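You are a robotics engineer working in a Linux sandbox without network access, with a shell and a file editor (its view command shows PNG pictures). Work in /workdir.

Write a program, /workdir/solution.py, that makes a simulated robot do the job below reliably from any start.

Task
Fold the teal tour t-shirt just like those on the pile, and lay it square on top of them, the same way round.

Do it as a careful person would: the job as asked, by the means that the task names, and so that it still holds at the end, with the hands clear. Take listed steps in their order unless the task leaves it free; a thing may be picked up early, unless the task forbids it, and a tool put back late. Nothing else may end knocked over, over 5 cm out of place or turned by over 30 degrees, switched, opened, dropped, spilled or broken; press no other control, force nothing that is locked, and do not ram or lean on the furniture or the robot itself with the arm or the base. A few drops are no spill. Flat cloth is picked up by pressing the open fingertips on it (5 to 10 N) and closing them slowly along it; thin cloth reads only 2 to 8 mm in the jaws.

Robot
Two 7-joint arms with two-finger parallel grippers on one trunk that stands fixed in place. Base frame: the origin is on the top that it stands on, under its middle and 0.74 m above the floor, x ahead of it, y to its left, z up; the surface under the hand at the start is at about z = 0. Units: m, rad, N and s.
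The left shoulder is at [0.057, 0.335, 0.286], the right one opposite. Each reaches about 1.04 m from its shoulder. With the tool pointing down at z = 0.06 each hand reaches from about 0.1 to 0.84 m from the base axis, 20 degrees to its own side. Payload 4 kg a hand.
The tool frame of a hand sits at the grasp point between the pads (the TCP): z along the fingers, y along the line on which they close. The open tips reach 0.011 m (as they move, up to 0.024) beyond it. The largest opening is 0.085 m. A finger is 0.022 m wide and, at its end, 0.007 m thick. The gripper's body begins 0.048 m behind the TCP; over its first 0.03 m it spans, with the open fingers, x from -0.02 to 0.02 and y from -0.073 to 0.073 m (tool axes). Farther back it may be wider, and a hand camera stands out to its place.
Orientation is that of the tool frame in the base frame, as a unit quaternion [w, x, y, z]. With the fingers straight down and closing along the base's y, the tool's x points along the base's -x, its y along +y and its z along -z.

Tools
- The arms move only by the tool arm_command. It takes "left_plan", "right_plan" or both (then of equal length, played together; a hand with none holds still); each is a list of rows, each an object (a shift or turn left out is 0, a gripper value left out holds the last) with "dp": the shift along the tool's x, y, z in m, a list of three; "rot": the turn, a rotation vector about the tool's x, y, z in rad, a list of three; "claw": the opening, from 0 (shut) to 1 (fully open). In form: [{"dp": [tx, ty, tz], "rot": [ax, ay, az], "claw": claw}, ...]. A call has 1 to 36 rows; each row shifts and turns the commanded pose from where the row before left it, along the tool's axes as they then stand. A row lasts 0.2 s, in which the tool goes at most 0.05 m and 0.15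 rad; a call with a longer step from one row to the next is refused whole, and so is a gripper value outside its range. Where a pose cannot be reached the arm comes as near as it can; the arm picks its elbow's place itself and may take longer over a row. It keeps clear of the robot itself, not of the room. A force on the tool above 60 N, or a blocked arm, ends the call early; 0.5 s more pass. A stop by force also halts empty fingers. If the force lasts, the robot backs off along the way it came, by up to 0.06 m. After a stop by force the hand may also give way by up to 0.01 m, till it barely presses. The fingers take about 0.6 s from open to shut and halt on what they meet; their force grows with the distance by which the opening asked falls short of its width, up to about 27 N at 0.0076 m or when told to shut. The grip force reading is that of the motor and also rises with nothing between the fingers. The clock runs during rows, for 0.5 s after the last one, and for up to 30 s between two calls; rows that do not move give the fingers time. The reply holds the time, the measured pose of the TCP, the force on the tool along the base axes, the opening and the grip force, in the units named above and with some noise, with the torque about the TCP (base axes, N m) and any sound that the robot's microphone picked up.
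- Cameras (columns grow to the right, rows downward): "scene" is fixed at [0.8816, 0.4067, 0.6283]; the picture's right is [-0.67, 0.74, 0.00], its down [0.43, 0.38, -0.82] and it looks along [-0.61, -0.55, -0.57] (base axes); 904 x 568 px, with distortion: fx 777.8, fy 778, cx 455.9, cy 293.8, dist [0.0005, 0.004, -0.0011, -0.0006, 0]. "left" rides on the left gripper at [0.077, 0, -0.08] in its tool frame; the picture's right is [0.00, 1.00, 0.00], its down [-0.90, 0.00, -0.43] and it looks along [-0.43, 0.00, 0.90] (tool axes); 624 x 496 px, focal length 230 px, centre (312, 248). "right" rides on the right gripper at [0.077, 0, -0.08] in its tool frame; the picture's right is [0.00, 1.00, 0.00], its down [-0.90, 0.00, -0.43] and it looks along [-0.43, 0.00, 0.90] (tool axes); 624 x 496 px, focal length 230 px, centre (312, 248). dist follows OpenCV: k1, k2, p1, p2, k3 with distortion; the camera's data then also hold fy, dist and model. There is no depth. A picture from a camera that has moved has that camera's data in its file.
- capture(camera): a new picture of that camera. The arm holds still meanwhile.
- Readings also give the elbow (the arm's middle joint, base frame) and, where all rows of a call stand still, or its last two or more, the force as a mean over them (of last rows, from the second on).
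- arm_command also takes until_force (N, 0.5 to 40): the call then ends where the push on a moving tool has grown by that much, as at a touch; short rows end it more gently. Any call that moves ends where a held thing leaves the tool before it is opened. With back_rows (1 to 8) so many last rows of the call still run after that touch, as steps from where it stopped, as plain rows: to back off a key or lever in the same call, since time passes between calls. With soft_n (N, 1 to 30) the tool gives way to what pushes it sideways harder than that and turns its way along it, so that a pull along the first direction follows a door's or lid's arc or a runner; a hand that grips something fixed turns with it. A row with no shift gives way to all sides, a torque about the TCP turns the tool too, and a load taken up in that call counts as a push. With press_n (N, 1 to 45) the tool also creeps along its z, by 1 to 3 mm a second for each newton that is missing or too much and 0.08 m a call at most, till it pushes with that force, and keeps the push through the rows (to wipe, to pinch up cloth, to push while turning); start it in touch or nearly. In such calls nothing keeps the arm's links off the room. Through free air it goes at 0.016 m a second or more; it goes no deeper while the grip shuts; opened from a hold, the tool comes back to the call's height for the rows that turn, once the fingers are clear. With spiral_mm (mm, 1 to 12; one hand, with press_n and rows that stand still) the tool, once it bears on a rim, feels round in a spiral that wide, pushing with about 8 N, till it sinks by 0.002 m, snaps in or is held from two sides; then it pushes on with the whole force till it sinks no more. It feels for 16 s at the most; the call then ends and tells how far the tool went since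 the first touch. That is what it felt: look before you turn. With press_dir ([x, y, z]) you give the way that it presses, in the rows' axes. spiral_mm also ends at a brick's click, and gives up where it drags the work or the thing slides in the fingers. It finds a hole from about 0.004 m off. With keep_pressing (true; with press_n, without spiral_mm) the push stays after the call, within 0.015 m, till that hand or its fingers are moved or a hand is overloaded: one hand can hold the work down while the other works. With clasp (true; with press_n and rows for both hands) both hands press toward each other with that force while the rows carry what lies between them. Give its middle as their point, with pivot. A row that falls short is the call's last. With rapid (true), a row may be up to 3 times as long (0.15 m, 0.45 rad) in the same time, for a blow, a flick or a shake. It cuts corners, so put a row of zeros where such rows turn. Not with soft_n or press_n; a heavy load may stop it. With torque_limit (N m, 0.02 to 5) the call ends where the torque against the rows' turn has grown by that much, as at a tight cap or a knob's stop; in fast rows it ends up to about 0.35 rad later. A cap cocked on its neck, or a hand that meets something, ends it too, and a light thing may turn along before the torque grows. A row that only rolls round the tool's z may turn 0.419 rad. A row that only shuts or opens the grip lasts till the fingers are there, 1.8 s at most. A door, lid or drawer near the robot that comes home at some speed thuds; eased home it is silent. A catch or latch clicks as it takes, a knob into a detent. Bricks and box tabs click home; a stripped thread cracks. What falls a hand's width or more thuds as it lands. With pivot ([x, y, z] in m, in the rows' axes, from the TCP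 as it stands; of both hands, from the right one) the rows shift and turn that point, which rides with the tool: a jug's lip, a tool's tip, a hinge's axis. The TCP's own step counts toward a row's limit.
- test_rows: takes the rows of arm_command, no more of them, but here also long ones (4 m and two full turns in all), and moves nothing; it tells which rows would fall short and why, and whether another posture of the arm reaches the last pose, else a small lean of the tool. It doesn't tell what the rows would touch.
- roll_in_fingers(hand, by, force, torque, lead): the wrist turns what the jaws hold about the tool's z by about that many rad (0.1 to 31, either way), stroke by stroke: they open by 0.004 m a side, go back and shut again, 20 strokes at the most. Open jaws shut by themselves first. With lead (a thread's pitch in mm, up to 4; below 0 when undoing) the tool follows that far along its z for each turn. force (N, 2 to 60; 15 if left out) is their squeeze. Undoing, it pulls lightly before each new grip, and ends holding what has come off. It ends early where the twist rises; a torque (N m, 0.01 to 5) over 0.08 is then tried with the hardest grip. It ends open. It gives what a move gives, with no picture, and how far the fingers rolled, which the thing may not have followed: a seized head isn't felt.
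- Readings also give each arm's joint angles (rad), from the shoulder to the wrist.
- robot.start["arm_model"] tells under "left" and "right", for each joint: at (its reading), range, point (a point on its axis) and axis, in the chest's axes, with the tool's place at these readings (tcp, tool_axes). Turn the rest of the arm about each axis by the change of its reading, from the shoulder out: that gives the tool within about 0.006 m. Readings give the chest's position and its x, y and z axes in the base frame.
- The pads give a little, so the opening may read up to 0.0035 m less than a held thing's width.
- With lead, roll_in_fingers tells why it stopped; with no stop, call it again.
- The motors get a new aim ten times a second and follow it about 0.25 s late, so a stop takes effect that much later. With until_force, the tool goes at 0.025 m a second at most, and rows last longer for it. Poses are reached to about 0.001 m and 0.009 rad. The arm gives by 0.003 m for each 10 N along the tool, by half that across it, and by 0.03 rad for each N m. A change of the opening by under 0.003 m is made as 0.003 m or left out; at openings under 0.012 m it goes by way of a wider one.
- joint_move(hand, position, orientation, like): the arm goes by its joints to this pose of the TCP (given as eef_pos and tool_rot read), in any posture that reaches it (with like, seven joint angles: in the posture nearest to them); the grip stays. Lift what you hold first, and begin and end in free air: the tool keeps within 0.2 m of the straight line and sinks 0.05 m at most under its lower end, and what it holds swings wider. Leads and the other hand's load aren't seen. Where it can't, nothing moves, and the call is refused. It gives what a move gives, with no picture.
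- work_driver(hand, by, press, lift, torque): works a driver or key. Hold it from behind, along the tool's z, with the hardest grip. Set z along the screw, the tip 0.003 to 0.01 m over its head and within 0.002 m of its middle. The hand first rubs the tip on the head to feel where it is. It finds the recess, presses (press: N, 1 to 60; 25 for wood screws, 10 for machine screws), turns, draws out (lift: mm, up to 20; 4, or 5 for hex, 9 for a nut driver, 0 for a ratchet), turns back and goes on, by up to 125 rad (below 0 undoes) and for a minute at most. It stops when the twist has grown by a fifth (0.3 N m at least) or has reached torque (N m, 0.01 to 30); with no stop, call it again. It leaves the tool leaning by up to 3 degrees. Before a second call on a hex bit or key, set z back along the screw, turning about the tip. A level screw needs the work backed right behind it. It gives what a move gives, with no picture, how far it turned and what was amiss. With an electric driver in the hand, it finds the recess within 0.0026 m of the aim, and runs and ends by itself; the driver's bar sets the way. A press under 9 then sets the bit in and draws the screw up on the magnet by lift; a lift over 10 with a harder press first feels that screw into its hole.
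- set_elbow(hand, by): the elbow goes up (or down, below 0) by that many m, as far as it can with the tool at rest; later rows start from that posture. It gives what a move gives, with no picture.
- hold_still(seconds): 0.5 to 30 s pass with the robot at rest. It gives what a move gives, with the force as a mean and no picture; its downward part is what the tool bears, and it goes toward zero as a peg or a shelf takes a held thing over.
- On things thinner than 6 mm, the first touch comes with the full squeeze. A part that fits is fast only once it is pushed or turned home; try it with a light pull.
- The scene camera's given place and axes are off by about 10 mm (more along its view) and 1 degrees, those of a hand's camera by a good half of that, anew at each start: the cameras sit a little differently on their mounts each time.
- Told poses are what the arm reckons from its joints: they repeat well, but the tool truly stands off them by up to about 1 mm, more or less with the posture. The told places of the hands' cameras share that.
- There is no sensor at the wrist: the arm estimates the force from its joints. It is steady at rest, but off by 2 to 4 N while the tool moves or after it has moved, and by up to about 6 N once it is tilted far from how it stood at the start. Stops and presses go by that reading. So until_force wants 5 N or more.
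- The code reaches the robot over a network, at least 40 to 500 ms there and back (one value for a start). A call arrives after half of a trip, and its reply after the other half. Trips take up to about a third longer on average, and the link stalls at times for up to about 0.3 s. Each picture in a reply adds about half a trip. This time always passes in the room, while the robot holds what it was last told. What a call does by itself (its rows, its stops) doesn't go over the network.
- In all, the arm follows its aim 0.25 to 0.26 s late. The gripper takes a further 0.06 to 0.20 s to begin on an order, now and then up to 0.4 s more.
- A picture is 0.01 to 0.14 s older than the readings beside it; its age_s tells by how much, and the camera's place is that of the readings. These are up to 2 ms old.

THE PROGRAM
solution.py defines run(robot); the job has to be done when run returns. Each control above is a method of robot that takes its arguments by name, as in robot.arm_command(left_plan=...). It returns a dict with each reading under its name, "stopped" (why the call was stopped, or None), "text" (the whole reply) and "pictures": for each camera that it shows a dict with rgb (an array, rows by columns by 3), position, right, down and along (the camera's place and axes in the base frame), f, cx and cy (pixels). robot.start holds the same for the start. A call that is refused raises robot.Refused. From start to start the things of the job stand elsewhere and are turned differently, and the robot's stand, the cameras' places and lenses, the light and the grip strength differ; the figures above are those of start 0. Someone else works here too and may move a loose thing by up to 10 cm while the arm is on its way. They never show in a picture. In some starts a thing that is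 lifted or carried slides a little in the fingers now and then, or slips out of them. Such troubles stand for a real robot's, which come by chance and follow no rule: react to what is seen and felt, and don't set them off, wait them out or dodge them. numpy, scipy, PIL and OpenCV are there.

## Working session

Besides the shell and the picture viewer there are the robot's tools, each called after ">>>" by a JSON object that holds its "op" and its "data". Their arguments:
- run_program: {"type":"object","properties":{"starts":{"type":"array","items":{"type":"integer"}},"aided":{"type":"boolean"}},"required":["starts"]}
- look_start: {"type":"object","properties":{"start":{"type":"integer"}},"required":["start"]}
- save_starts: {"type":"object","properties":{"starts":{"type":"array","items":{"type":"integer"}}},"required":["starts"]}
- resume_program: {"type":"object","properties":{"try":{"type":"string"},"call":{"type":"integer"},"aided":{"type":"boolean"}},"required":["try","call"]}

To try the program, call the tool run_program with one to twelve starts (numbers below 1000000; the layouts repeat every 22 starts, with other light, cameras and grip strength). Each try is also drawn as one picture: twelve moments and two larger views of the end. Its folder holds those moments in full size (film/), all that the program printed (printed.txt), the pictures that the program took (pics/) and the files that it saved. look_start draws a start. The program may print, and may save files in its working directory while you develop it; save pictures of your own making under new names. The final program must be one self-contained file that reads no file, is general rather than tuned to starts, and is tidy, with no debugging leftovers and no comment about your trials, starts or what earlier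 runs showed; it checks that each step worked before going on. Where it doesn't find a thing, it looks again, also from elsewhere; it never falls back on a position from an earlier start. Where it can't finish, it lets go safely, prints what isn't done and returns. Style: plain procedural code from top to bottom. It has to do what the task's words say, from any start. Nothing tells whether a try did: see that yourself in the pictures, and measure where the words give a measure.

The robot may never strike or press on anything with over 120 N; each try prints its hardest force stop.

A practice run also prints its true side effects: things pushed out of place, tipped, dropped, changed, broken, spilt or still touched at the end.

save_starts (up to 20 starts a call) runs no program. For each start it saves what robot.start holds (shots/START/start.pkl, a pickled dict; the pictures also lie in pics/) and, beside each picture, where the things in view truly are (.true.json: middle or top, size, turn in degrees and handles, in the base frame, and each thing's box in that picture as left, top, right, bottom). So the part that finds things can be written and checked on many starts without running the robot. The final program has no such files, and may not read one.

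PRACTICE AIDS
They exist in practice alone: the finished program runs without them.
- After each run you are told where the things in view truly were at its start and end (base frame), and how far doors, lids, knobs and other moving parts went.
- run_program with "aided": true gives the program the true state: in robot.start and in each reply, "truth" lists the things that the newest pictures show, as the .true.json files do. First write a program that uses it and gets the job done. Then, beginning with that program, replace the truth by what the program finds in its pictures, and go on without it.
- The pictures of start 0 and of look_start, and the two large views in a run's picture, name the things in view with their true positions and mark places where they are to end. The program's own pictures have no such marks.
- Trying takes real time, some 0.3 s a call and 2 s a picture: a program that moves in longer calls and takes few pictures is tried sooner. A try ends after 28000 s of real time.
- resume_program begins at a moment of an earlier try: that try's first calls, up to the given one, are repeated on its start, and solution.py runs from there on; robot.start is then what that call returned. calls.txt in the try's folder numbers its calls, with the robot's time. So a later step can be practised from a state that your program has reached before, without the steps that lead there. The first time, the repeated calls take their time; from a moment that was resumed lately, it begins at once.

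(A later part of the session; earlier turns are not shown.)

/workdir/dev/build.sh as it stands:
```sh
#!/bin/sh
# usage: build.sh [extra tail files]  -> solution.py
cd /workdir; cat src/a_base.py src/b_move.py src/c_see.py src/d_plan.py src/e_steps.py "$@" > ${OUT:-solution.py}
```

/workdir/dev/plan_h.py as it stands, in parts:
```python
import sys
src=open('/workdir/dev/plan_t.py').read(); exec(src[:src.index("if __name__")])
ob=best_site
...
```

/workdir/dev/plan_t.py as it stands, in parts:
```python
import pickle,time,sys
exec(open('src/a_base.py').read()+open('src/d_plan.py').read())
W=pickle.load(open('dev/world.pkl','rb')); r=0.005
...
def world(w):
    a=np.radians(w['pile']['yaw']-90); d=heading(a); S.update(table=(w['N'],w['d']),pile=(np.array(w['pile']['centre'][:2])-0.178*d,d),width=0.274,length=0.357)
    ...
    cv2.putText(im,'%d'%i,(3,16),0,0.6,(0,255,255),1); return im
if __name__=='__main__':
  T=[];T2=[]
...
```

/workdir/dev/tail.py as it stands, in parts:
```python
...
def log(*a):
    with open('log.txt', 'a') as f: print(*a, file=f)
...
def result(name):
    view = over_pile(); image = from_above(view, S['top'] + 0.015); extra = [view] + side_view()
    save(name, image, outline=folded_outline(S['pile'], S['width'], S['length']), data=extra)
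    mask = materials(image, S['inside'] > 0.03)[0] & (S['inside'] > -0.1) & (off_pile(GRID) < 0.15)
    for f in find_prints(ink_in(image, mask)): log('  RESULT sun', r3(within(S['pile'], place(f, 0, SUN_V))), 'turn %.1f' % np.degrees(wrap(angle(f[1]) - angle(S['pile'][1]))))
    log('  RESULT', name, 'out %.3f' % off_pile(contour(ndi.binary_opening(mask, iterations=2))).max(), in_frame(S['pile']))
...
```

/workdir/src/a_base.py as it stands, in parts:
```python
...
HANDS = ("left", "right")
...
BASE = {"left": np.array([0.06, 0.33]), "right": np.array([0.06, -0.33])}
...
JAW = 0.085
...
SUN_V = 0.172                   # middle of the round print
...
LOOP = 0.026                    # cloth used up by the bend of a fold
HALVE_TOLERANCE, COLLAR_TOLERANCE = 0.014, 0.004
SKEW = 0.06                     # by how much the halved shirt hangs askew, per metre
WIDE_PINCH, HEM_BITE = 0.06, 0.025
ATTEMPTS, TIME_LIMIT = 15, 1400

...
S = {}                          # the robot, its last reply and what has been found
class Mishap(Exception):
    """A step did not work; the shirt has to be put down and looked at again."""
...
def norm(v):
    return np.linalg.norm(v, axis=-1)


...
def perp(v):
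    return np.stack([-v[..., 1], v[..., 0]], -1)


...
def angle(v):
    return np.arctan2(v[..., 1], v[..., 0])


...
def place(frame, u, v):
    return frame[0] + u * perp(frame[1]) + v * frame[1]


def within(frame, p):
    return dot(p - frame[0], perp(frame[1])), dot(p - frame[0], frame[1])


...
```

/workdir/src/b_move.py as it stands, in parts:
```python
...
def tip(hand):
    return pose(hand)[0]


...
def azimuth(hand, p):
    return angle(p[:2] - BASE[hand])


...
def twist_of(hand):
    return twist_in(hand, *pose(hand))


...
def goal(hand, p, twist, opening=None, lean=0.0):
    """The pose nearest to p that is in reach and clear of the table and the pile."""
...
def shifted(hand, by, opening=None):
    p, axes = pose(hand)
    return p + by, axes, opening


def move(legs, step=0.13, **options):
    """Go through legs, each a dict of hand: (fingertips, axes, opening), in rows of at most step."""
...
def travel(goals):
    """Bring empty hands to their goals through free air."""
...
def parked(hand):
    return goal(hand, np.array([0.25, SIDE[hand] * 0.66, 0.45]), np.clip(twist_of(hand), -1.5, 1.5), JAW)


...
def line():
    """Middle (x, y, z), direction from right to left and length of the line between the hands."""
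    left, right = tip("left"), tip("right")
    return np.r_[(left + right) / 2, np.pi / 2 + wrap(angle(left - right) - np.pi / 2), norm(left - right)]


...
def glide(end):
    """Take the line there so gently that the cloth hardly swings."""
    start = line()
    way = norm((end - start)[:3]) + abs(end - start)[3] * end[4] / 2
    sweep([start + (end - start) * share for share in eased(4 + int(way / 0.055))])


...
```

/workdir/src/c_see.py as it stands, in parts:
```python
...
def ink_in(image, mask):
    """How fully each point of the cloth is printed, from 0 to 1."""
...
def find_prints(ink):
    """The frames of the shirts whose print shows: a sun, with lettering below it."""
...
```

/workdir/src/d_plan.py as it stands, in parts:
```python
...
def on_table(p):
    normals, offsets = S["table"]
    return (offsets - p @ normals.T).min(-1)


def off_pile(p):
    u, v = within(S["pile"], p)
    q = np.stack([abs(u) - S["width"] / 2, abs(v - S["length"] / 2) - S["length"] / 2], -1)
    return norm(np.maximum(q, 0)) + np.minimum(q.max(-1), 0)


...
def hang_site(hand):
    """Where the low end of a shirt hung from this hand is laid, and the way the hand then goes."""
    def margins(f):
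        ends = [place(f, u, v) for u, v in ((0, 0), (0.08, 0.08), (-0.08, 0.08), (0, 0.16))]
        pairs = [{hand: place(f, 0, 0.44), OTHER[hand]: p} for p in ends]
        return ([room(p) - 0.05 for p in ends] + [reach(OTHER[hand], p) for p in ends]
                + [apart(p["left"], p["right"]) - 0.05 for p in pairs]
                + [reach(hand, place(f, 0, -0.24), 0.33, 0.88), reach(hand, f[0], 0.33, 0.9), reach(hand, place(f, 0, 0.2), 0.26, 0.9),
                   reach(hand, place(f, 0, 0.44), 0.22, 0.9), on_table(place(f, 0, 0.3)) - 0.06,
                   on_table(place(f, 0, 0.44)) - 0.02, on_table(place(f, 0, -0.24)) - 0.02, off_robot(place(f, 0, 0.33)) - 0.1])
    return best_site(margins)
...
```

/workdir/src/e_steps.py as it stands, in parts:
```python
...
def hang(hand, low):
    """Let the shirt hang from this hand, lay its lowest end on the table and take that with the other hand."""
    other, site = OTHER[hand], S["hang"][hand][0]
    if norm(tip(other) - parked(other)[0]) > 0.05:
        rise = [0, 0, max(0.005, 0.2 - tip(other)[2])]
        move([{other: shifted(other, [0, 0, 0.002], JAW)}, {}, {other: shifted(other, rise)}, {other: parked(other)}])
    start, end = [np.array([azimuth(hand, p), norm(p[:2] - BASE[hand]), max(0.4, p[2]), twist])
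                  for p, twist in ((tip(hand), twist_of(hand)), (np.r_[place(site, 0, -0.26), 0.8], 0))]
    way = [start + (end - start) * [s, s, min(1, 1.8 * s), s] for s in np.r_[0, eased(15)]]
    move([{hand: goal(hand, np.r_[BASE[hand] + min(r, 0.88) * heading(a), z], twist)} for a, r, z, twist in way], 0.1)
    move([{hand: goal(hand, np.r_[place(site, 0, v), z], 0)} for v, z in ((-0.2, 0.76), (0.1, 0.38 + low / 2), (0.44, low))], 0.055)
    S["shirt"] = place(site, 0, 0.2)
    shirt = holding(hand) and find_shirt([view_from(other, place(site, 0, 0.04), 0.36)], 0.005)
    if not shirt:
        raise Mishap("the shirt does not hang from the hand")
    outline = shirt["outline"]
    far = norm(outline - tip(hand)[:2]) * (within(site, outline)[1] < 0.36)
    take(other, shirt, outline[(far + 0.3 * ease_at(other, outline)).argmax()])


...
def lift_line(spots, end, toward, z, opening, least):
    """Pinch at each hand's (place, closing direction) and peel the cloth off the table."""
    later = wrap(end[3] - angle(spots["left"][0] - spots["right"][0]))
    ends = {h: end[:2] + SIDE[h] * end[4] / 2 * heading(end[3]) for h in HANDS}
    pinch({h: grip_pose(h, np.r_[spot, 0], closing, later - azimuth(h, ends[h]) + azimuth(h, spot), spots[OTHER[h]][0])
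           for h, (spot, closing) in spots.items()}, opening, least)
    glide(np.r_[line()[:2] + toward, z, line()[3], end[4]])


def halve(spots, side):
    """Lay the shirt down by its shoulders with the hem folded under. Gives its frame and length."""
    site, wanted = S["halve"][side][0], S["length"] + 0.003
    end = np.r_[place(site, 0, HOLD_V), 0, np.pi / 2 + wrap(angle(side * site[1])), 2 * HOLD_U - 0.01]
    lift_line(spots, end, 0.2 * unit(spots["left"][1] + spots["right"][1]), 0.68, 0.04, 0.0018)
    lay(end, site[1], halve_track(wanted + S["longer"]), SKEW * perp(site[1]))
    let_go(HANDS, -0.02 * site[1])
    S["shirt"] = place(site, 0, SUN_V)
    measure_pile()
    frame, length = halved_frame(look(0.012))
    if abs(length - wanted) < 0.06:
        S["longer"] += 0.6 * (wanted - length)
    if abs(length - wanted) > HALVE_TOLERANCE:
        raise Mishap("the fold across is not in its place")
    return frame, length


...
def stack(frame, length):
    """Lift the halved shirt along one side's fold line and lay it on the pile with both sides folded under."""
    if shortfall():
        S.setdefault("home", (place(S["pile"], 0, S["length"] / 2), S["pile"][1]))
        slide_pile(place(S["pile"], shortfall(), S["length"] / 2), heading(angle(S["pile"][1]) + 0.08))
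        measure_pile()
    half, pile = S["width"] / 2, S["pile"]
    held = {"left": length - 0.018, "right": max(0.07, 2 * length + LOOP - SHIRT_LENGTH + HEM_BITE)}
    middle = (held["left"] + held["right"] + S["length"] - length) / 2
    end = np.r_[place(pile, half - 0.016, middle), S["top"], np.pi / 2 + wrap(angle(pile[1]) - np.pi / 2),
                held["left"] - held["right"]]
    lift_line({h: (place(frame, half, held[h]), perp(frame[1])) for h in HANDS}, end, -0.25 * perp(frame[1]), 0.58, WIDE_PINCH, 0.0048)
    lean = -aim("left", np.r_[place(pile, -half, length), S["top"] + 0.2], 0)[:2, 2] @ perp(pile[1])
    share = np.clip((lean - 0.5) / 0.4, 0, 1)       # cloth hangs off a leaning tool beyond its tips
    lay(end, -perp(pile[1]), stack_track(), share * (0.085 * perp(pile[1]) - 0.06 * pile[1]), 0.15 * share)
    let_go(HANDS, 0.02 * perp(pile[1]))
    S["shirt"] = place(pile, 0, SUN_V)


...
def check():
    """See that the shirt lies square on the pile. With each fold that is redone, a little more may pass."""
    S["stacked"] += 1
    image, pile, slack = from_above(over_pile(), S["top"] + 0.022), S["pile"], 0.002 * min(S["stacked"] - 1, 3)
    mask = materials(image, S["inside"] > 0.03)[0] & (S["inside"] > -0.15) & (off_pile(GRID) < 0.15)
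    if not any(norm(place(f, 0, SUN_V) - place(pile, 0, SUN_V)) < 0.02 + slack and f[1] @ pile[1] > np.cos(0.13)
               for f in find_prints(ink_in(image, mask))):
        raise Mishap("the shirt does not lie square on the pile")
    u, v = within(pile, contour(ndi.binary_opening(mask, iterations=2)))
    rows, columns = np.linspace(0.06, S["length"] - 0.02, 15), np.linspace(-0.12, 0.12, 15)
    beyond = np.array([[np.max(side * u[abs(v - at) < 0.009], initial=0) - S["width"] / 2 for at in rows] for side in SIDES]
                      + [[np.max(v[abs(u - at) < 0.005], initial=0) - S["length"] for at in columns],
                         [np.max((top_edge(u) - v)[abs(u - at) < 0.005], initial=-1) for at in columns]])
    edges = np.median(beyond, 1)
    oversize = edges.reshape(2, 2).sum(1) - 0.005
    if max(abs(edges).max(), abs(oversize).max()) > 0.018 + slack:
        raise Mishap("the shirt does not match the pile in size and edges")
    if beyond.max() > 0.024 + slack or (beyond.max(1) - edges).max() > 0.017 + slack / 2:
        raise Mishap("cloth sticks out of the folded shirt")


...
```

View /workdir/pics/t0.png

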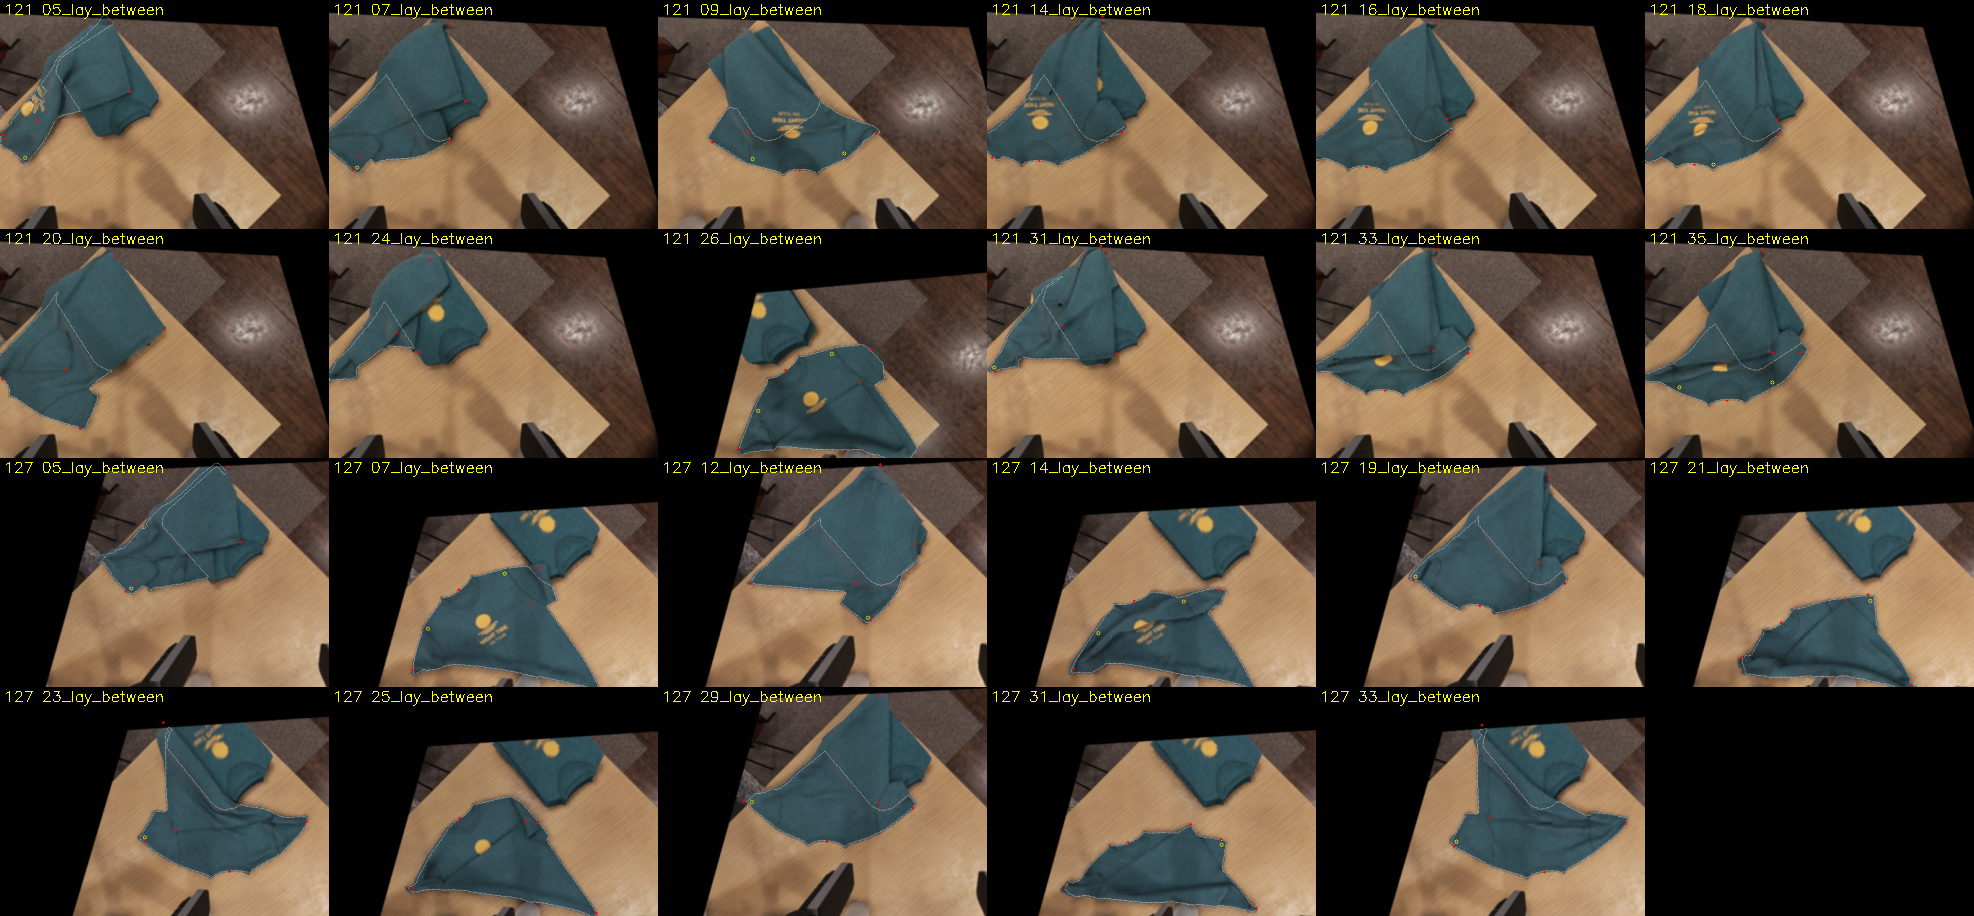

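```bash
cd /workdir; grep -H "RESULT stacked" runs/01[6-9]_*/log.txt runs/020_*/log.txt | sed 's/runs\///; s/\/log.txt: *RESULT stacked//' | cut -c1-250; python3 dev/chk.py 'runs/01[78]_*' 2>&1 | grep start | cut -c1-200; grep -h "HALVED" runs/018_*/log.txt runs/020_*/log.txt | cut -c1-330
```

```text
016_start69 out 0.040 corners [[-0.151, 0.006], [0.137, 0.026], [-0.155, 0.384], [0.118, 0.345]] hem [[-0.07, 0.301], [0.007, 0.272]] sleeves [[-0.076, 0.122], [-0.013, 0.116]] neck [[0.019, 0.001]] top 0.112 open 0.32
016_start74 out 0.047 corners [[-0.147, 0.023], [0.14, 0.023], [-0.103, 0.409], [0.12, 0.342]] hem [[-0.022, 0.284], [0.007, 0.336]] sleeves [[-0.07, 0.098], [-0.06, 0.114]] neck [[-0.008, 0.013]] top 0.121 open 0.29
016_start76 out 0.024 corners [[-0.165, 0.008], [0.137, 0.038], [-0.139, 0.34], [0.122, 0.341]] hem [[-0.034, 0.105], [-0.001, 0.103]] sleeves [[-0.049, 0.135], [-0.021, 0.094]] neck [[0.011, 0.009]] top 0.108 open 0.31
016_start86 out 0.123 corners [[0.027, 0.007], [0.279, 0.008], [-0.038, 0.384], [0.273, 0.315]] hem [[0.063, 0.252], [0.12, 0.257]] sleeves [[0.097, 0.155], [0.108, 0.076]] neck [[0.135, 0.006]] top 0.116 open 0.31
018_start103 out 0.034 corners [[-0.14, 0.036], [0.138, 0.035], [-0.168, 0.36], [0.138, 0.357]] hem [[-0.041, 0.123], [0.057, 0.064]] sleeves [[-0.051, 0.127], [-0.018, 0.17]] neck [[0.006, 0.021]] top 0.094 open 0.31
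018_start108 out 0.026 corners [[-0.122, 0.045], [0.141, 0.016], [-0.156, 0.371], [0.128, 0.352]] hem [[-0.068, 0.066], [0.029, 0.061]] sleeves [[-0.051, 0.129], [-0.03, 0.216]] neck [[0.009, 0.031]] top 0.097 open 0.30
018_start89 out 0.038 corners [[-0.149, 0.047], [0.126, 0.014], [-0.144, 0.383], [0.137, 0.356]] hem [[-0.057, 0.114], [0.035, 0.063]] sleeves [[-0.059, 0.111], [0.001, 0.189]] neck [[0.008, 0.013]] top 0.095 open 0.31
018_start91 out 0.015 corners [[-0.129, 0.022], [0.134, 0.039], [-0.127, 0.349], [0.134, 0.351]] hem [[-0.023, 0.06], [0.072, 0.051]] sleeves [[-0.041, 0.158], [-0.018, 0.185]] neck [[0.002, 0.029]] top 0.107 open 0.27
018_start92 out 0.037 corners [[-0.131, 0.063], [0.124, 0.049], [-0.169, 0.349], [0.139, 0.365]] hem [[0.013, 0.149], [0.062, 0.086]] sleeves [[-0.048, 0.137], [-0.02, 0.147]] neck [[-0.01, 0.034]] top 0.109 open 0.29
018_start98 out 0.029 corners [[-0.137, 0.037], [0.143, 0.025], [-0.139, 0.366], [0.14, 0.352]] hem [[-0.019, 0.107], [0.075, 0.072]] sleeves [[-0.037, 0.147], [-0.029, 0.184]] neck [[0.005, 0.018]] top 0.116 open 0.31
019_start103 out 0.033 corners [[-0.153, 0.039], [0.136, 0.026], [-0.126, 0.377], [0.139, 0.356]] hem [[-0.038, 0.099], [0.053, 0.063]] sleeves [[-0.054, 0.139], [-0.034, 0.153]] neck [[0.005, 0.021]] top 0.099 open 0.30
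020_start110 out 0.013 corners [[-0.13, 0.023], [0.145, 0.026], [-0.106, 0.345], [0.138, 0.349]] hem [[-0.048, 0.062], [0.018, 0.065]] sleeves [[-0.058, 0.117], [0.007, 0.142]] neck [[0.011, 0.009]] top 0.122 open 0.29
020_start111 out 0.018 corners [[-0.137, 0.018], [0.134, 0.016], [-0.115, 0.363], [0.132, 0.355]] hem [[0.002, 0.09], [0.077, 0.068]] sleeves [[-0.05, 0.126], [-0.002, 0.135]] neck [[0.008, 0.014]] top 0.098 open 0.28
020_start112 out 0.026 corners [[-0.144, 0.019], [0.13, 0.04], [-0.133, 0.352], [0.129, 0.369]] hem [[-0.076, 0.075], [0.015, 0.11]] sleeves [[-0.045, 0.136], [-0.007, 0.148]] neck [[0.005, 0.016]] top 0.102 open 0.30
020_start115 out 0.021 corners [[-0.15, 0.034], [0.118, 0.034], [-0.115, 0.356], [0.124, 0.37]] hem [[0.053, 0.107], [0.1, 0.074]] sleeves [[-0.033, 0.153], [0.009, 0.126]] neck [[-0.004, 0.016]] top 0.105 open 0.28
020_start118 out 0.018 corners [[-0.143, 0.029], [0.103, 0.023], [-0.129, 0.356], [0.138, 0.361]] hem [[-0.112, 0.081], [-0.029, 0.106]] sleeves [[-0.071, 0.113], [-0.012, 0.155]] neck [[0.005, 0.033]] top 0.096 open 0.28
020_start123 out 0.013 corners [[-0.132, 0.022], [0.103, 0.022], [-0.124, 0.363], [0.135, 0.364]] hem [[-0.039, 0.065], [0.034, 0.067]] sleeves [[-0.037, 0.14], [-0.006, 0.157]] neck [[0.0, 0.014]] top 0.099 open 0.28
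020_start124 out 0.027 corners [[-0.143, 0.025], [0.136, 0.019], [-0.136, 0.343], [0.134, 0.352]] hem [[-0.055, 0.067], [0.044, 0.051]] sleeves [[-0.035, 0.113], [0.008, 0.157]] neck [[0.011, 0.012]] top 0.103 open 0.30
020_start125 out 0.012 corners [[-0.128, 0.006], [0.133, 0.027], [-0.119, 0.335], [0.136, 0.342]] hem [[0.029, 0.079], [0.068, 0.066]] sleeves [[-0.024, 0.162], [-0.02, 0.13]] neck [[-0.007, 0.016]] top 0.104 open 0.28
020_start130 out 0.016 corners [[-0.14, 0.039], [0.136, 0.036], [-0.134, 0.365], [0.132, 0.354]] hem [[-0.071, 0.069], [0.017, 0.094]] sleeves [[-0.043, 0.121], [0.018, 0.176]] neck [[-0.009, 0.023]] top 0.101 open 0.29
018_start89 [0.274 0.358 0.05 ] [[-0.149, 0.047, 0.061], [0.126, 0.014, 0.056], [-0.144, 0.383, 0.061], [0.137, 0.356, 0.077]] cam [0.03 0.12] 0.57
018_start91 [0.271 0.357 0.055] [[-0.129, 0.022, 0.069], [0.134, 0.039, 0.082], [-0.127, 0.349, 0.09], [0.134, 0.351, 0.089]] cam [0.   0.18] 0.57
018_start92 [0.272 0.357 0.058] [[-0.131, 0.063, 0.064], [0.124, 0.049, 0.063], [-0.169, 0.349, 0.058], [0.139, 0.365, 0.077]] cam [0.04 0.13] 0.57
018_start98 [0.272 0.357 0.053] [[-0.137, 0.037, 0.066], [0.143, 0.025, 0.073], [-0.139, 0.366, 0.065], [0.14, 0.352, 0.095]] cam [0.03 0.12] 0.57
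018_start103 [0.275 0.358 0.055] [[-0.14, 0.036, 0.063], [0.138, 0.035, 0.082], [-0.168, 0.36, 0.062], [0.138, 0.357, 0.076]] cam [0.05 0.15] 0.57
018_start108 [0.272 0.358 0.054] [[-0.122, 0.045, 0.068], [0.141, 0.016, 0.071], [-0.156, 0.371, 0.054], [0.128, 0.352, 0.08]] cam [0.03 0.12] 0.57
  HALVED L 0.359 top [0.061, 0.034, 0.01, 0.02, 0.001, 0.027, 0.049] corners [[-0.215, 0.07], [0.259, 0.091], [-0.201, 0.345], [0.241, 0.343]] hem [[-0.17, 0.084], [0.192, 0.066]] sleeves [[-0.206, 0.119], [0.242, 0.171]] neck [[0.003, 0.013]] top 0.037 open 0.46
  HALVED L 0.346 top [0.133, 0.034, 0.013, 0.021, -0.006, 0.013, 0.04] corners [[-0.19, 0.056], [0.268, 0.046], [-0.242, 0.301], [0.269, 0.334]] hem [[-0.19, 0.056], [0.245, 0.058]] sleeves [[-0.212, 0.196], [0.233, 0.213]] neck [[0.004, 0.015]] top 0.041 open 0.46
  HALVED L 0.354 top [0.062, 0.042, 0.008, 0.021, -0.003, 0.026, 0.055] corners [[-0.252, 0.052], [0.213, 0.062], [-0.232, 0.347], [0.235, 0.351]] hem [[-0.252, 0.052], [0.204, 0.069]] sleeves [[-0.247, 0.201], [0.203, 0.211]] neck [[-0.002, 0.01]] top 0.034 open 0.49
  HALVED L 0.352 top [0.059, 0.035, 0.024, 0.016, -0.005, 0.016, 0.041] corners [[-0.234, 0.062], [0.234, 0.053], [-0.223, 0.349], [0.262, 0.34]] hem [[-0.234, 0.062], [0.233, 0.053]] sleeves [[-0.192, 0.172], [0.236, 0.167]] neck [[0.005, 0.006]] top 0.036 open 0.49
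  HALVED L 0.340 top [0.032, 0.01, -0.008, 0.021, 0.007, 0.034, 0.044] corners [[-0.227, 0.033], [0.237, 0.051], [-0.255, 0.316], [0.286, 0.268]] hem [[-0.188, 0.042], [0.215, 0.043]] sleeves [[-0.233, 0.158], [0.262, 0.225]] neck [[-0.003, 0.017]] top 0.054 open 0.47
  HALVED L 0.367 top [0.065, 0.038, 0.005, 0.019, 0.006, 0.04, 0.077] corners [[-0.243, 0.086], [0.208, 0.083], [-0.235, 0.363], [0.236, 0.352]] hem [[-0.211, 0.089], [0.195, 0.083]] sleeves [[-0.273, 0.214], [0.257, 0.232]] neck [[-0.001, 0.015]] top 0.045 open 0.48
  HALVED L 0.349 top [0.026, 0.029, 0.005, 0.019, 0.006, 0.037, 0.05] corners [[-0.214, 0.023], [0.226, 0.062], [-0.237, 0.335], [0.214, 0.342]] hem [[-0.188, 0.026], [0.226, 0.062]] sleeves [[-0.227, 0.194], [0.22, 0.23]] neck [[-0.004, 0.012]] top 0.043 open 0.45
  HALVED L 0.358 top [0.056, 0.034, 0.007, 0.021, 0.001, 0.025, 0.058] corners [[-0.231, 0.048], [0.213, 0.07], [-0.228, 0.355], [0.228, 0.341]] hem [[-0.219, 0.051], [0.207, 0.08]] sleeves [[-0.24, 0.224], [0.282, 0.207]] neck [[-0.005, 0.016]] top 0.046 open 0.47
  HALVED L 0.347 top [0.066, 0.039, 0.014, 0.018, -0.004, 0.016, 0.043] corners [[-0.208, 0.062], [0.233, 0.061], [-0.228, 0.338], [0.24, 0.337]] hem [[-0.175, 0.05], [0.19, 0.09]] sleeves [[-0.224, 0.139], [0.249, 0.182]] neck [[0.001, 0.011]] top 0.038 open 0.45
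  HALVED L 0.357 top [0.054, 0.028, 0.003, 0.021, -0.001, 0.023, 0.054] corners [[-0.251, 0.064], [0.271, 0.093], [-0.231, 0.33], [0.24, 0.341]] hem [[-0.251, 0.064], [0.192, 0.082]] sleeves [[-0.235, 0.214], [0.243, 0.16]] neck [[0.0, 0.015]] top 0.045 open 0.48
  HALVED L 0.370 top [0.062, 0.027, 0.001, 0.021, 0.004, 0.034, 0.071] corners [[-0.202, 0.057], [0.281, 0.114], [-0.227, 0.352], [0.237, 0.373]] hem [[-0.146, 0.088], [0.281, 0.114]] sleeves [[-0.235, 0.214], [0.247, 0.213]] neck [[-0.001, 0.016]] top 0.037 open 0.49
  HALVED L 0.342 top [1.0, 0.028, 0.013, 0.02, -0.003, 0.021, 0.037] corners [[-0.182, 0.042], [0.24, 0.037], [-0.198, 0.331], [0.22, 0.333]] hem [[-0.168, 0.046], [0.231, 0.036]] sleeves [[-0.198, 0.126], [0.232, 0.217]] neck [[0.003, 0.012]] top 0.048 open 0.40
  HALVED L 0.380 top [1.0, 0.024, 0.008, 0.021, 0.006, 0.048, 0.088] corners [[-0.171, 0.028], [0.212, 0.085], [-0.22, 0.373], [0.218, 0.368]] hem [[-0.155, 0.125], [0.165, 0.104]] sleeves [[-0.18, 0.136], [0.262, 0.237]] neck [[-0.001, 0.013]] top 0.032 open 0.45
  HALVED L 0.370 top [1.0, 0.02, 0.007, 0.02, 0.011, 0.047, 0.087] corners [[-0.173, 0.024], [0.238, 0.108], [-0.214, 0.367], [0.209, 0.366]] hem [[-0.154, 0.113], [0.166, 0.08]] sleeves [[-0.183, 0.132], [0.204, 0.205]] neck [[-0.004, 0.012]] top 0.031 open 0.45
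  HALVED L 0.373 top [0.078, 0.04, 0.009, 0.02, 0.001, 0.028, 0.054] corners [[-0.22, 0.085], [0.287, 0.103], [-0.207, 0.371], [0.26, 0.376]] hem [[-0.182, 0.107], [0.284, 0.106]] sleeves [[-0.253, 0.174], [0.262, 0.183]] neck [[0.004, 0.014]] top 0.032 open 0.51
  HALVED L 0.370 top [0.084, 0.044, 0.006, 0.02, 0.005, 0.033, 0.067] corners [[-0.212, 0.087], [0.273, 0.103], [-0.2, 0.367], [0.269, 0.37]] hem [[-0.156, 0.096], [0.261, 0.119]] sleeves [[-0.252, 0.159], [0.257, 0.189]] neck [[0.004, 0.014]] top 0.034 open 0.49
  HALVED L 0.342 top [0.057, 0.026, 0.008, 0.023, -0.004, 0.016, 0.048] corners [[-0.217, 0.076], [0.227, 0.058], [-0.182, 0.31], [0.272, 0.326]] hem [[-0.19, 0.074], [0.179, 0.09]] sleeves [[-0.256, 0.202], [0.308, 0.199]] neck [[0.007, 0.017]] top 0.037 open 0.46
  HALVED L 0.380 top [0.052, 0.031, 0.0, 0.02, 0.011, 0.049, 0.09] corners [[-0.246, 0.077], [0.201, 0.092], [-0.244, 0.366], [0.182, 0.398]] hem [[-0.188, 0.093], [0.146, 0.128]] sleeves [[-0.301, 0.196], [0.207, 0.225]] neck [[-0.005, 0.014]] top 0.041 open 0.49
  HALVED L 0.363 top [0.061, 0.036, 0.005, 0.02, 0.002, 0.029, 0.061] corners [[-0.202, 0.058], [0.252, 0.073], [-0.228, 0.36], [0.24, 0.35]] hem [[-0.193, 0.059], [0.244, 0.073]] sleeves [[-0.231, 0.199], [0.239, 0.207]] neck [[-0.004, 0.014]] top 0.038 open 0.50
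  HALVED L 0.350 top [0.067, 0.038, 0.008, 0.018, -0.002, 0.026, 0.051] corners [[-0.203, 0.049], [0.239, 0.049], [-0.291, 0.24], [0.249, 0.34]] hem [[-0.192, 0.045], [0.227, 0.048]] sleeves [[-0.291, 0.211], [0.314, 0.188]] neck [[0.002, 0.014]] top 0.061 open 0.48
  HALVED L 0.338 top [1.0, 0.022, -0.002, 0.021, 0.01, 0.04, 0.071] corners [[-0.192, 0.042], [0.199, 0.062], [-0.21, 0.326], [0.2, 0.345]] hem [[-0.17, 0.049], [0.189, 0.073]] sleeves [[-0.201, 0.125], [0.244, 0.193]] neck [[-0.001, 0.01]] top 0.044 open 0.42
  HALVED L 0.348 top [1.0, 0.011, -0.001, 0.022, 0.002, 0.032, 0.06] corners [[-0.171, 0.014], [0.235, 0.09], [-0.186, 0.328], [0.206, 0.338]] hem [[-0.167, 0.098], [0.184, 0.065]] sleeves [[-0.203, 0.107], [0.316, 0.177]] neck [[-0.007, 0.012]] top 0.043 open 0.44
  HALVED L 0.339 top [0.042, 0.016, -0.004, 0.022, 0.007, 0.03, 0.052] corners [[-0.211, 0.041], [0.274, 0.062], [-0.228, 0.328], [0.234, 0.327]] hem [[-0.181, 0.045], [0.264, 0.058]] sleeves [[-0.24, 0.146], [0.185, 0.223]] neck [[-0.004, 0.014]] top 0.053 open 0.45
  HALVED L 0.353 top [0.065, 0.031, 0.001, 0.019, 0.009, 0.039, 0.069] corners [[-0.226, 0.071], [0.226, 0.085], [-0.185, 0.364], [0.24, 0.349]] hem [[-0.171, 0.086], [0.19, 0.113]] sleeves [[-0.286, 0.203], [0.243, 0.211]] neck [[-0.004, 0.013]] top 0.043 open 0.47
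```

```bash
cd /workdir; python3 dev/zoom.py 'runs/020_*' 'halve' 4 0.0018
```

```text
20
```

View /workdir/pics/z0.png

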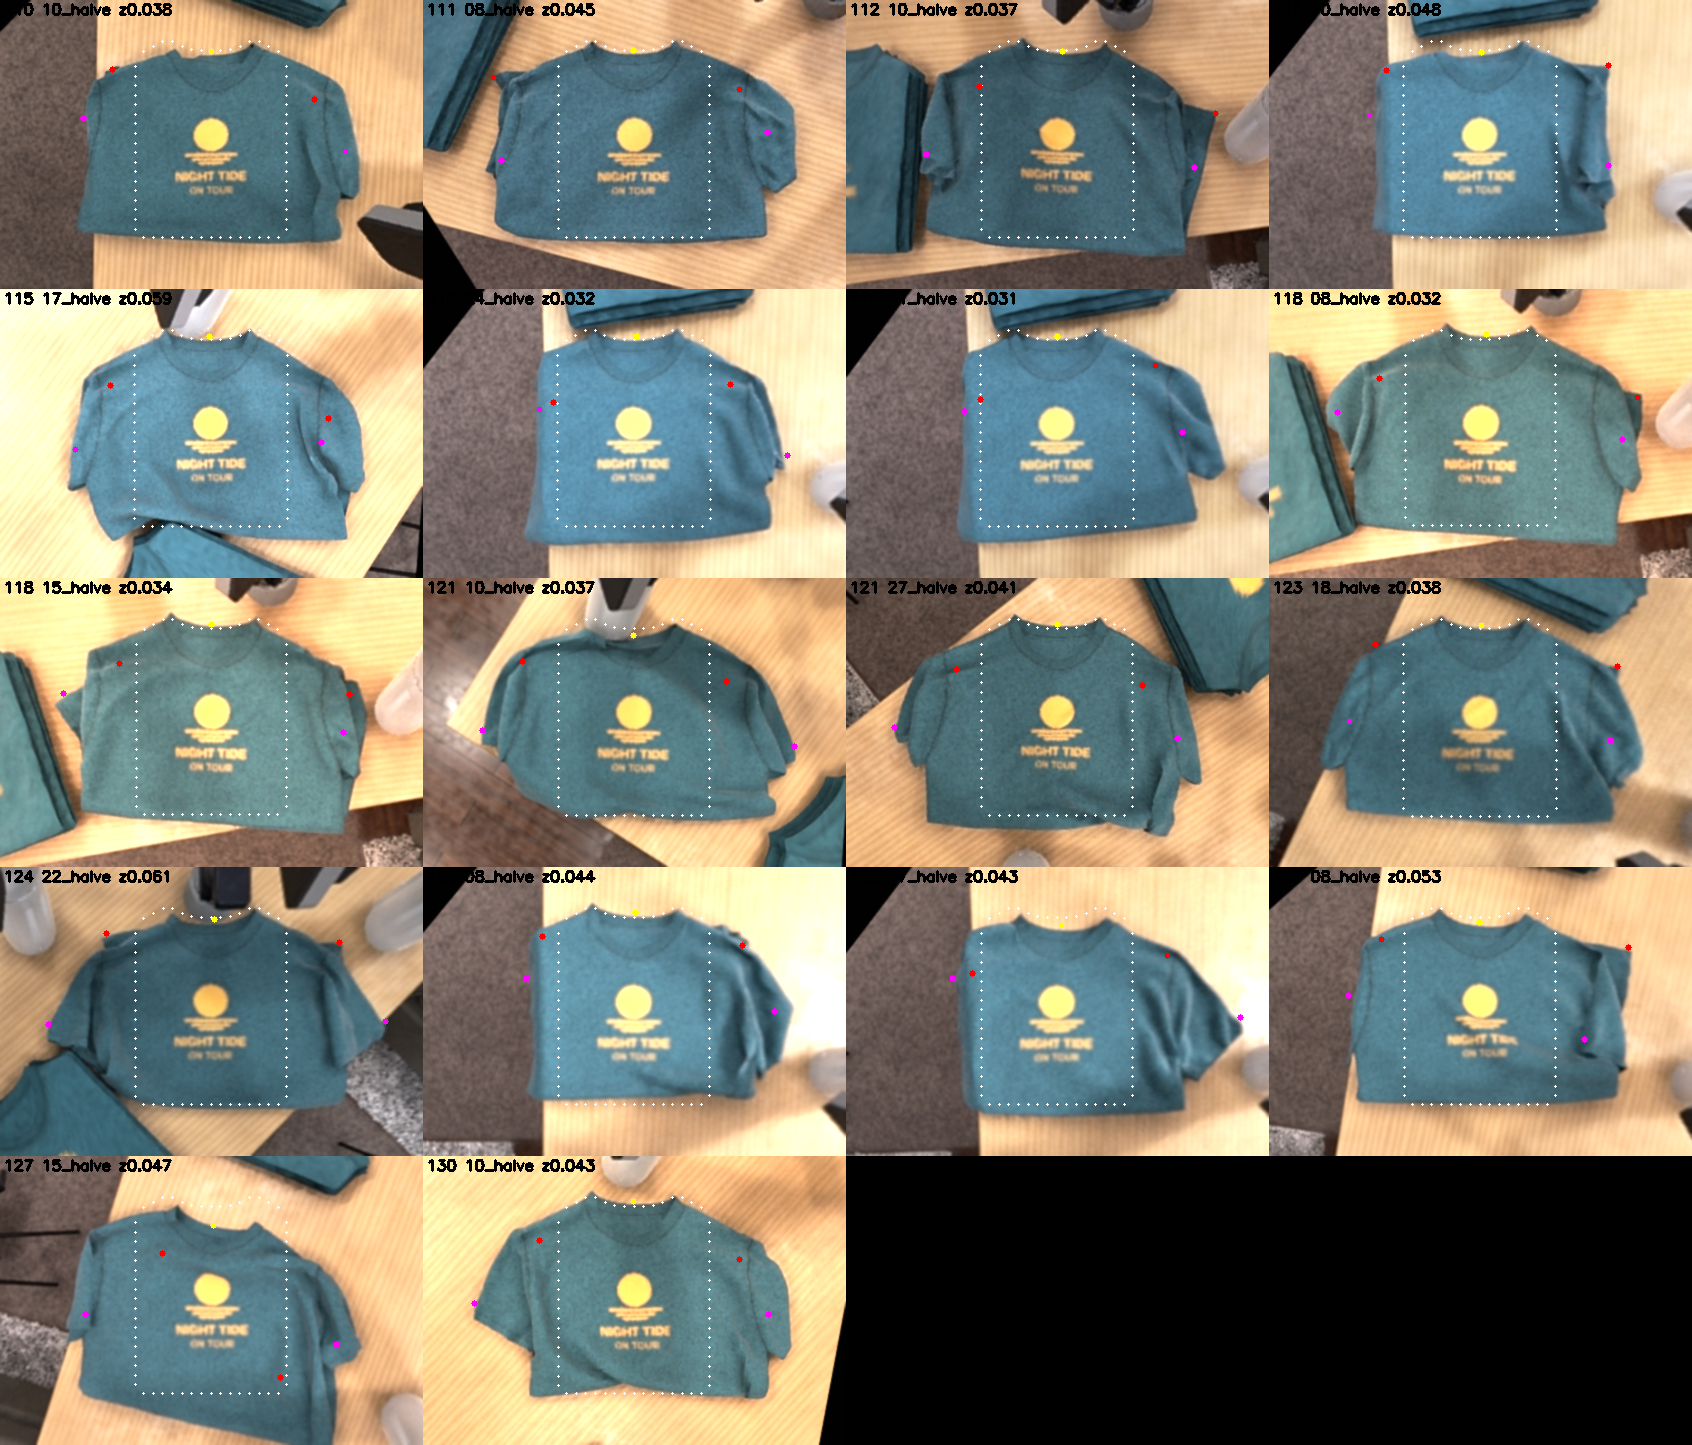

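```bash
cd /workdir; mkdir -p old/r020; cp src/*.py old/r020/
python3 - <<'E'
import re
def sub(f,a,b):
    s=open(f).read(); assert s.count(a)==1,(f,a,s.count(a)); open(f,'w').write(s.replace(a,b))
A,D,E='src/a_base.py','src/d_plan.py','src/e_steps.py'
sub(A,"HALVE_TOLERANCE, COLLAR_TOLERANCE = 0.014, 0.004","HALVE_TOLERANCE, COLLAR_TOLERANCE = 0.019, 0.004")
sub(A,"ATTEMPTS, TIME_LIMIT = 15, 1400","INLAND = 0.18                   # a lifted shirt is kept so far from the table's edge, in case it slips\nATTEMPTS, TIME_LIMIT = 20, 2400")
sub(D,'''def off_pile(p):''','''def inland(p):
    """The nearest point over which a lifted shirt may be held."""
    normals, offsets = S["table"]
    return p - np.maximum(p @ normals.T - offsets + INLAND, 0) @ normals


def off_pile(p):''')
sub(D,"on_table(place(f, 0, -0.24)) - 0.02,","on_table(place(f, 0, -0.06)) - 0.14,")
sub(E,'''    start, end = [np.array([azimuth(hand, p), norm(p[:2] - BASE[hand]), max(0.4, p[2]), twist])
                  for p, twist in ((tip(hand), twist_of(hand)), (np.r_[place(site, 0, -0.26), 0.8], 0))]''',
'''    back = next((v for v in np.arange(-0.26, -0.06, 0.02) if on_table(place(site, 0, v)) > INLAND), -0.06)
    start, end = [np.array([azimuth(hand, p), norm(p[:2] - BASE[hand]), max(0.4, p[2]), twist])
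                  for p, twist in ((tip(hand), twist_of(hand)), (np.r_[place(site, 0, back), 0.8], 0))]''')
sub(E,'''    move([{hand: goal(hand, np.r_[place(site, 0, v), z], 0)} for v, z in ((-0.2, 0.76), (0.1, 0.38 + low / 2), (0.44, low))], 0.055)''',
'''    move([{hand: goal(hand, np.r_[place(site, 0, v), z], 0)} for v, z in np.linspace([back + 0.06, 0.76], [0.44, low], 3)], 0.055)''')
sub(E,"glide(np.r_[line()[:2] + toward, z, line()[3], end[4]])","glide(np.r_[inland(line()[:2] + toward), z, line()[3], end[4]])")
sub(E,'S["longer"] += 0.6 * (wanted - length)','S["longer"] += 0.3 * (wanted - length)')
sub(E,'wanted = S["halve"][side][0], S["length"] + 0.003','wanted = S["halve"][side][0], S["length"] + 0.004')
sub(E,"share * (0.085 * perp(pile[1]) - 0.06 * pile[1]), 0.15 * share)","share * (0.065 * perp(pile[1]) - 0.05 * pile[1]), 0.11 * share)")
sub(E,'''    if not any(norm(place(f, 0, SUN_V) - place(pile, 0, SUN_V)) < 0.02 + slack and f[1] @ pile[1] > np.cos(0.13)
               for f in find_prints(ink_in(image, mask))):
        raise Mishap("the shirt does not lie square on the pile")''','''    if not any((abs(np.array(within(pile, f[0]))) < [0.02 + slack, 0.028]).all() and f[1] @ pile[1] > np.cos(0.12 + 5 * slack)
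               for f in find_prints(ink_in(image, mask))):
        raise Mishap("the shirt does not lie square on the pile, with its collar in the middle")''')
E
cat > dev/hang_t.py <<'E'
src=open('/workdir/dev/plan_t.py').read(); exec(src[:src.index("if __name__")])
for i,w in W.items():
    world(w); out=[]
    for h in HANDS:
        f,m=hang_site(h); back=next((v for v in np.arange(-0.26,-0.06,0.02) if on_table(place(f,0,v))>INLAND),-0.06)
        out.append('%s m%.3f at %s %4d back %.2f edge %.2f end %.2f pile %.2f'%(h[0],m,np.round(f[0],2),np.degrees(angle(f[1])),back,on_table(place(f,0,back)),on_table(place(f,0,0.44)),min(off_pile(place(f,0,v)) for v in (0,0.08,0.16))))
    print(i,*out,sep=' | ')
E
python3 dev/hang_t.py
```

```text
0 | l m0.068 at [ 0.41 -0.12]   95 back -0.26 edge 0.33 end 0.11 pile 0.14 | r m0.070 at [0.4  0.04]  -93 back -0.12 edge 0.19 end 0.36 pile 0.16
1 | l m0.070 at [ 0.41 -0.13]   94 back -0.26 edge 0.33 end 0.11 pile 0.16 | r m0.071 at [0.41 0.03]  -94 back -0.12 edge 0.19 end 0.35 pile 0.17
2 | l m0.001 at [ 0.29 -0.15]   90 back -0.26 edge 0.27 end 0.04 pile 0.07 | r m0.021 at [0.29 0.04]  -84 back -0.06 edge 0.17 end 0.25 pile 0.09
3 | l m0.057 at [0.41 0.03]   96 back -0.26 edge 0.20 end 0.28 pile 0.13 | r m0.056 at [0.38 0.18]  -90 back -0.26 edge 0.27 end 0.19 pile 0.12
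4 | l m0.076 at [ 0.43 -0.11]   95 back -0.26 edge 0.37 end 0.13 pile 0.24 | r m0.076 at [0.44 0.05]  -95 back -0.14 edge 0.18 end 0.39 pile 0.25
5 | l m0.002 at [ 0.29 -0.26]   95 back -0.26 edge 0.37 end 0.03 pile 0.22 | r m-0.002 at [ 0.27 -0.05]  -72 back -0.06 edge 0.15 end 0.34 pile 0.23
6 | l m0.076 at [ 0.44 -0.05]   95 back -0.26 edge 0.19 end 0.30 pile 0.17 | r m0.076 at [0.44 0.1 ]  -94 back -0.26 edge 0.24 end 0.17 pile 0.17
7 | l m0.059 at [ 0.38 -0.16]   94 back -0.26 edge 0.37 end 0.10 pile 0.19 | r m0.062 at [0.39 0.01]  -92 back -0.10 edge 0.19 end 0.38 pile 0.20
8 | l m0.021 at [ 0.32 -0.19]   92 back -0.26 edge 0.20 end 0.06 pile 0.10 | r m0.031 at [0.31 0.01]  -80 back -0.08 edge 0.18 end 0.17 pile 0.11
9 | l m0.061 at [0.41 0.02]   95 back -0.26 edge 0.21 end 0.27 pile 0.14 | r m0.061 at [0.4  0.17]  -86 back -0.26 edge 0.25 end 0.18 pile 0.13
10 | l m0.059 at [ 0.38 -0.1 ]   92 back -0.26 edge 0.28 end 0.10 pile 0.13 | r m0.065 at [0.38 0.08]  -90 back -0.12 edge 0.19 end 0.28 pile 0.14
11 | l m0.027 at [ 0.32 -0.2 ]   90 back -0.06 edge 0.19 end 0.30 pile 0.12 | r m0.023 at [0.32 0.23]  -92 back -0.16 edge 0.18 end 0.25 pile 0.09
12 | l m0.073 at [ 0.44 -0.02]   97 back -0.26 edge 0.22 end 0.31 pile 0.15 | r m0.072 at [0.44 0.14]  -86 back -0.26 edge 0.27 end 0.20 pile 0.15
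13 | l m0.045 at [ 0.35 -0.19]   92 back -0.26 edge 0.23 end 0.08 pile 0.13 | r m0.048 at [0.35 0.01]  -85 back -0.08 edge 0.19 end 0.23 pile 0.15
14 | l m-0.014 at [ 0.27 -0.19]   90 back -0.26 edge 0.19 end 0.02 pile 0.05 | r m0.001 at [0.27 0.01]  -80 back -0.06 edge 0.16 end 0.16 pile 0.07
15 | l m0.002 at [ 0.29 -0.26]   95 back -0.26 edge 0.47 end 0.03 pile 0.34 | r m-0.002 at [ 0.27 -0.05]  -72 back -0.06 edge 0.15 end 0.38 pile 0.35
16 | l m0.056 at [ 0.38 -0.15]   94 back -0.26 edge 0.28 end 0.09 pile 0.14 | r m0.060 at [0.38 0.03]  -90 back -0.10 edge 0.19 end 0.30 pile 0.15
17 | l m0.035 at [ 0.32 -0.22]   92 back -0.26 edge 0.38 end 0.08 pile 0.24 | r m0.035 at [ 0.33 -0.02]  -82 back -0.06 edge 0.19 end 0.35 pile 0.25
18 | l m0.070 at [ 0.41 -0.13]   94 back -0.26 edge 0.33 end 0.11 pile 0.21 | r m0.071 at [0.42 0.02]  -95 back -0.12 edge 0.19 end 0.35 pile 0.21
19 | l m0.072 at [ 0.44 -0.01]   97 back -0.26 edge 0.22 end 0.31 pile 0.15 | r m0.071 at [0.41 0.14]  -92 back -0.26 edge 0.27 end 0.20 pile 0.14
20 | l m0.035 at [ 0.32 -0.22]   92 back -0.26 edge 0.48 end 0.08 pile 0.33 | r m0.035 at [ 0.33 -0.02]  -82 back -0.06 edge 0.19 end 0.45 pile 0.34
21 | l m0.070 at [ 0.46 -0.14]   80 back -0.26 edge 0.37 end 0.11 pile 0.43 | r m0.079 at [0.46 0.07]  -96 back -0.14 edge 0.20 end 0.39 pile 0.48
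```

```bash
cd /workdir; cat > dev/x21.py <<'E'
WALL, SIDEVIEW, STACKS = 7000, 1, 4
def pat():
    spots = [np.r_[place(S['pile'], u, v), S['top'] + 0.024] for u, v in ((0.1, 0.07), (0.1, 0.2), (0.1, 0.32), (-0.1, 0.32), (-0.1, 0.2), (-0.1, 0.07))]
    travel({'left': parked('left')}); travel({'right': goal('right', spots[0] + [0, 0, 0.12], 0, 0.05)})
    for p in spots:
        q, axes, o = goal('right', p, 0, 0.05)
        move([{'right': (q + [0, 0, up], axes, o)} for up in (0.065, 0.03, 0, 0)], 0.04)
        move([{'right': (q + [0, 0, up], axes, o)} for up in (0.03, 0.065)], 0.04)
    move([{'right': shifted('right', [0, 0, 0.05], JAW)}], 0.04)
_check = check
def check():
    _check()
    if not D.get('forced'):
        log('== pat'); pat(); result('patted')
    if not D.get('forced') and S['reply']['time'] < 560 and S['stacked'] == 1:
        D['forced'] = 1; log('  MISHAP forced'); raise Mishap('forced')
E
dev/build.sh dev/tail.py dev/x21.py; cat dev/mock7.py | head -50; timeout 500 python3 dev/mock7.py x21 0 2>&1 | tail -15
```

```text
# runs the dev tail + an experiment file on the kinematic mock, to catch errors:  mock7.py x16 layout
import sys,os
x,lay_no=sys.argv[1],int(sys.argv[2]); src=open('/workdir/dev/mock6.py').read(); exec(src[:src.index('for i in (list(map')])
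os.makedirs('/tmp/m',exist_ok=True); os.chdir('/tmp/m'); open('log.txt','w').close()
img=np.ones(GRID.shape[:2]+(3,),np.float32)*100; from_above=lambda *a:img; materials=lambda *a:(off_pile(GRID)<0,GRID[...,0]>9); find_prints=lambda ink:[S['pile']]
exec(open('/workdir/dev/tail.py').read()); exec(open('/workdir/dev/%s.py'%x).read())
w=W[lay_no]; m=M(lay_no); m.start['time']=0; st.update(state='heap',n=0); D['T']=dict(w['heap'],lies_open=0.1); run(m)
print(''.join(l for l in open('log.txt') if not l.startswith('     Q') and not l[0].isdigit() and 'SAVE' not in l)[-3500:])
  LINE left 1 [[0.605, -0.3], [-0.968, 0.252]] held ['u1 0.14', 'h0 0.52']
  COLLAR 0.0006 [0.356, 0.005, -1.001, 0.475, 0.483, 0.998]
  SPREAD side 1
== halve
  PILEFIT [0.697, -0.29] 118.0 [0.273, 0.357, 0.055] margins [0.068, 0.07, 0.064, 0.043, 0.017, 0.045, 0.027, 0.037]
  HALVED L 0.350 top [0.06, 0.027, -0.001, 0.02, 0.0, 0.029, 0.061] corners [[-0.249, 0.087], [-0.063, 0.015], [-0.039, 0.188], [-0.191, 0.269]] hem [[-0.129, 0.141], [-0.062, 0.02]] sleeves [[-0.192, 0.03], [-0.049, 0.093]] neck [[-0.197, 0.265]] top 0.141 open 0.13
== stack
  RESULT sun [-0.0, 0.172] turn 0.0
  RESULT stacked out -0.000 corners [[0.257, 0.025], [0.399, 0.127], [0.181, 0.21], [0.353, 0.293]] hem [[0.26, 0.028], [0.303, 0.159]] sleeves [[0.178, 0.129], [0.323, 0.069]] neck [[0.346, 0.295]] top 0.141 open 0.13
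== check
  CHECK passed
== pat
  RESULT sun [-0.0, 0.172] turn 0.0
  RESULT patted out -0.000 corners [[0.257, 0.025], [0.399, 0.127], [0.181, 0.21], [0.353, 0.293]] hem [[0.26, 0.028], [0.303, 0.159]] sleeves [[0.178, 0.129], [0.323, 0.069]] neck [[0.346, 0.295]] top 0.141 open 0.13
```

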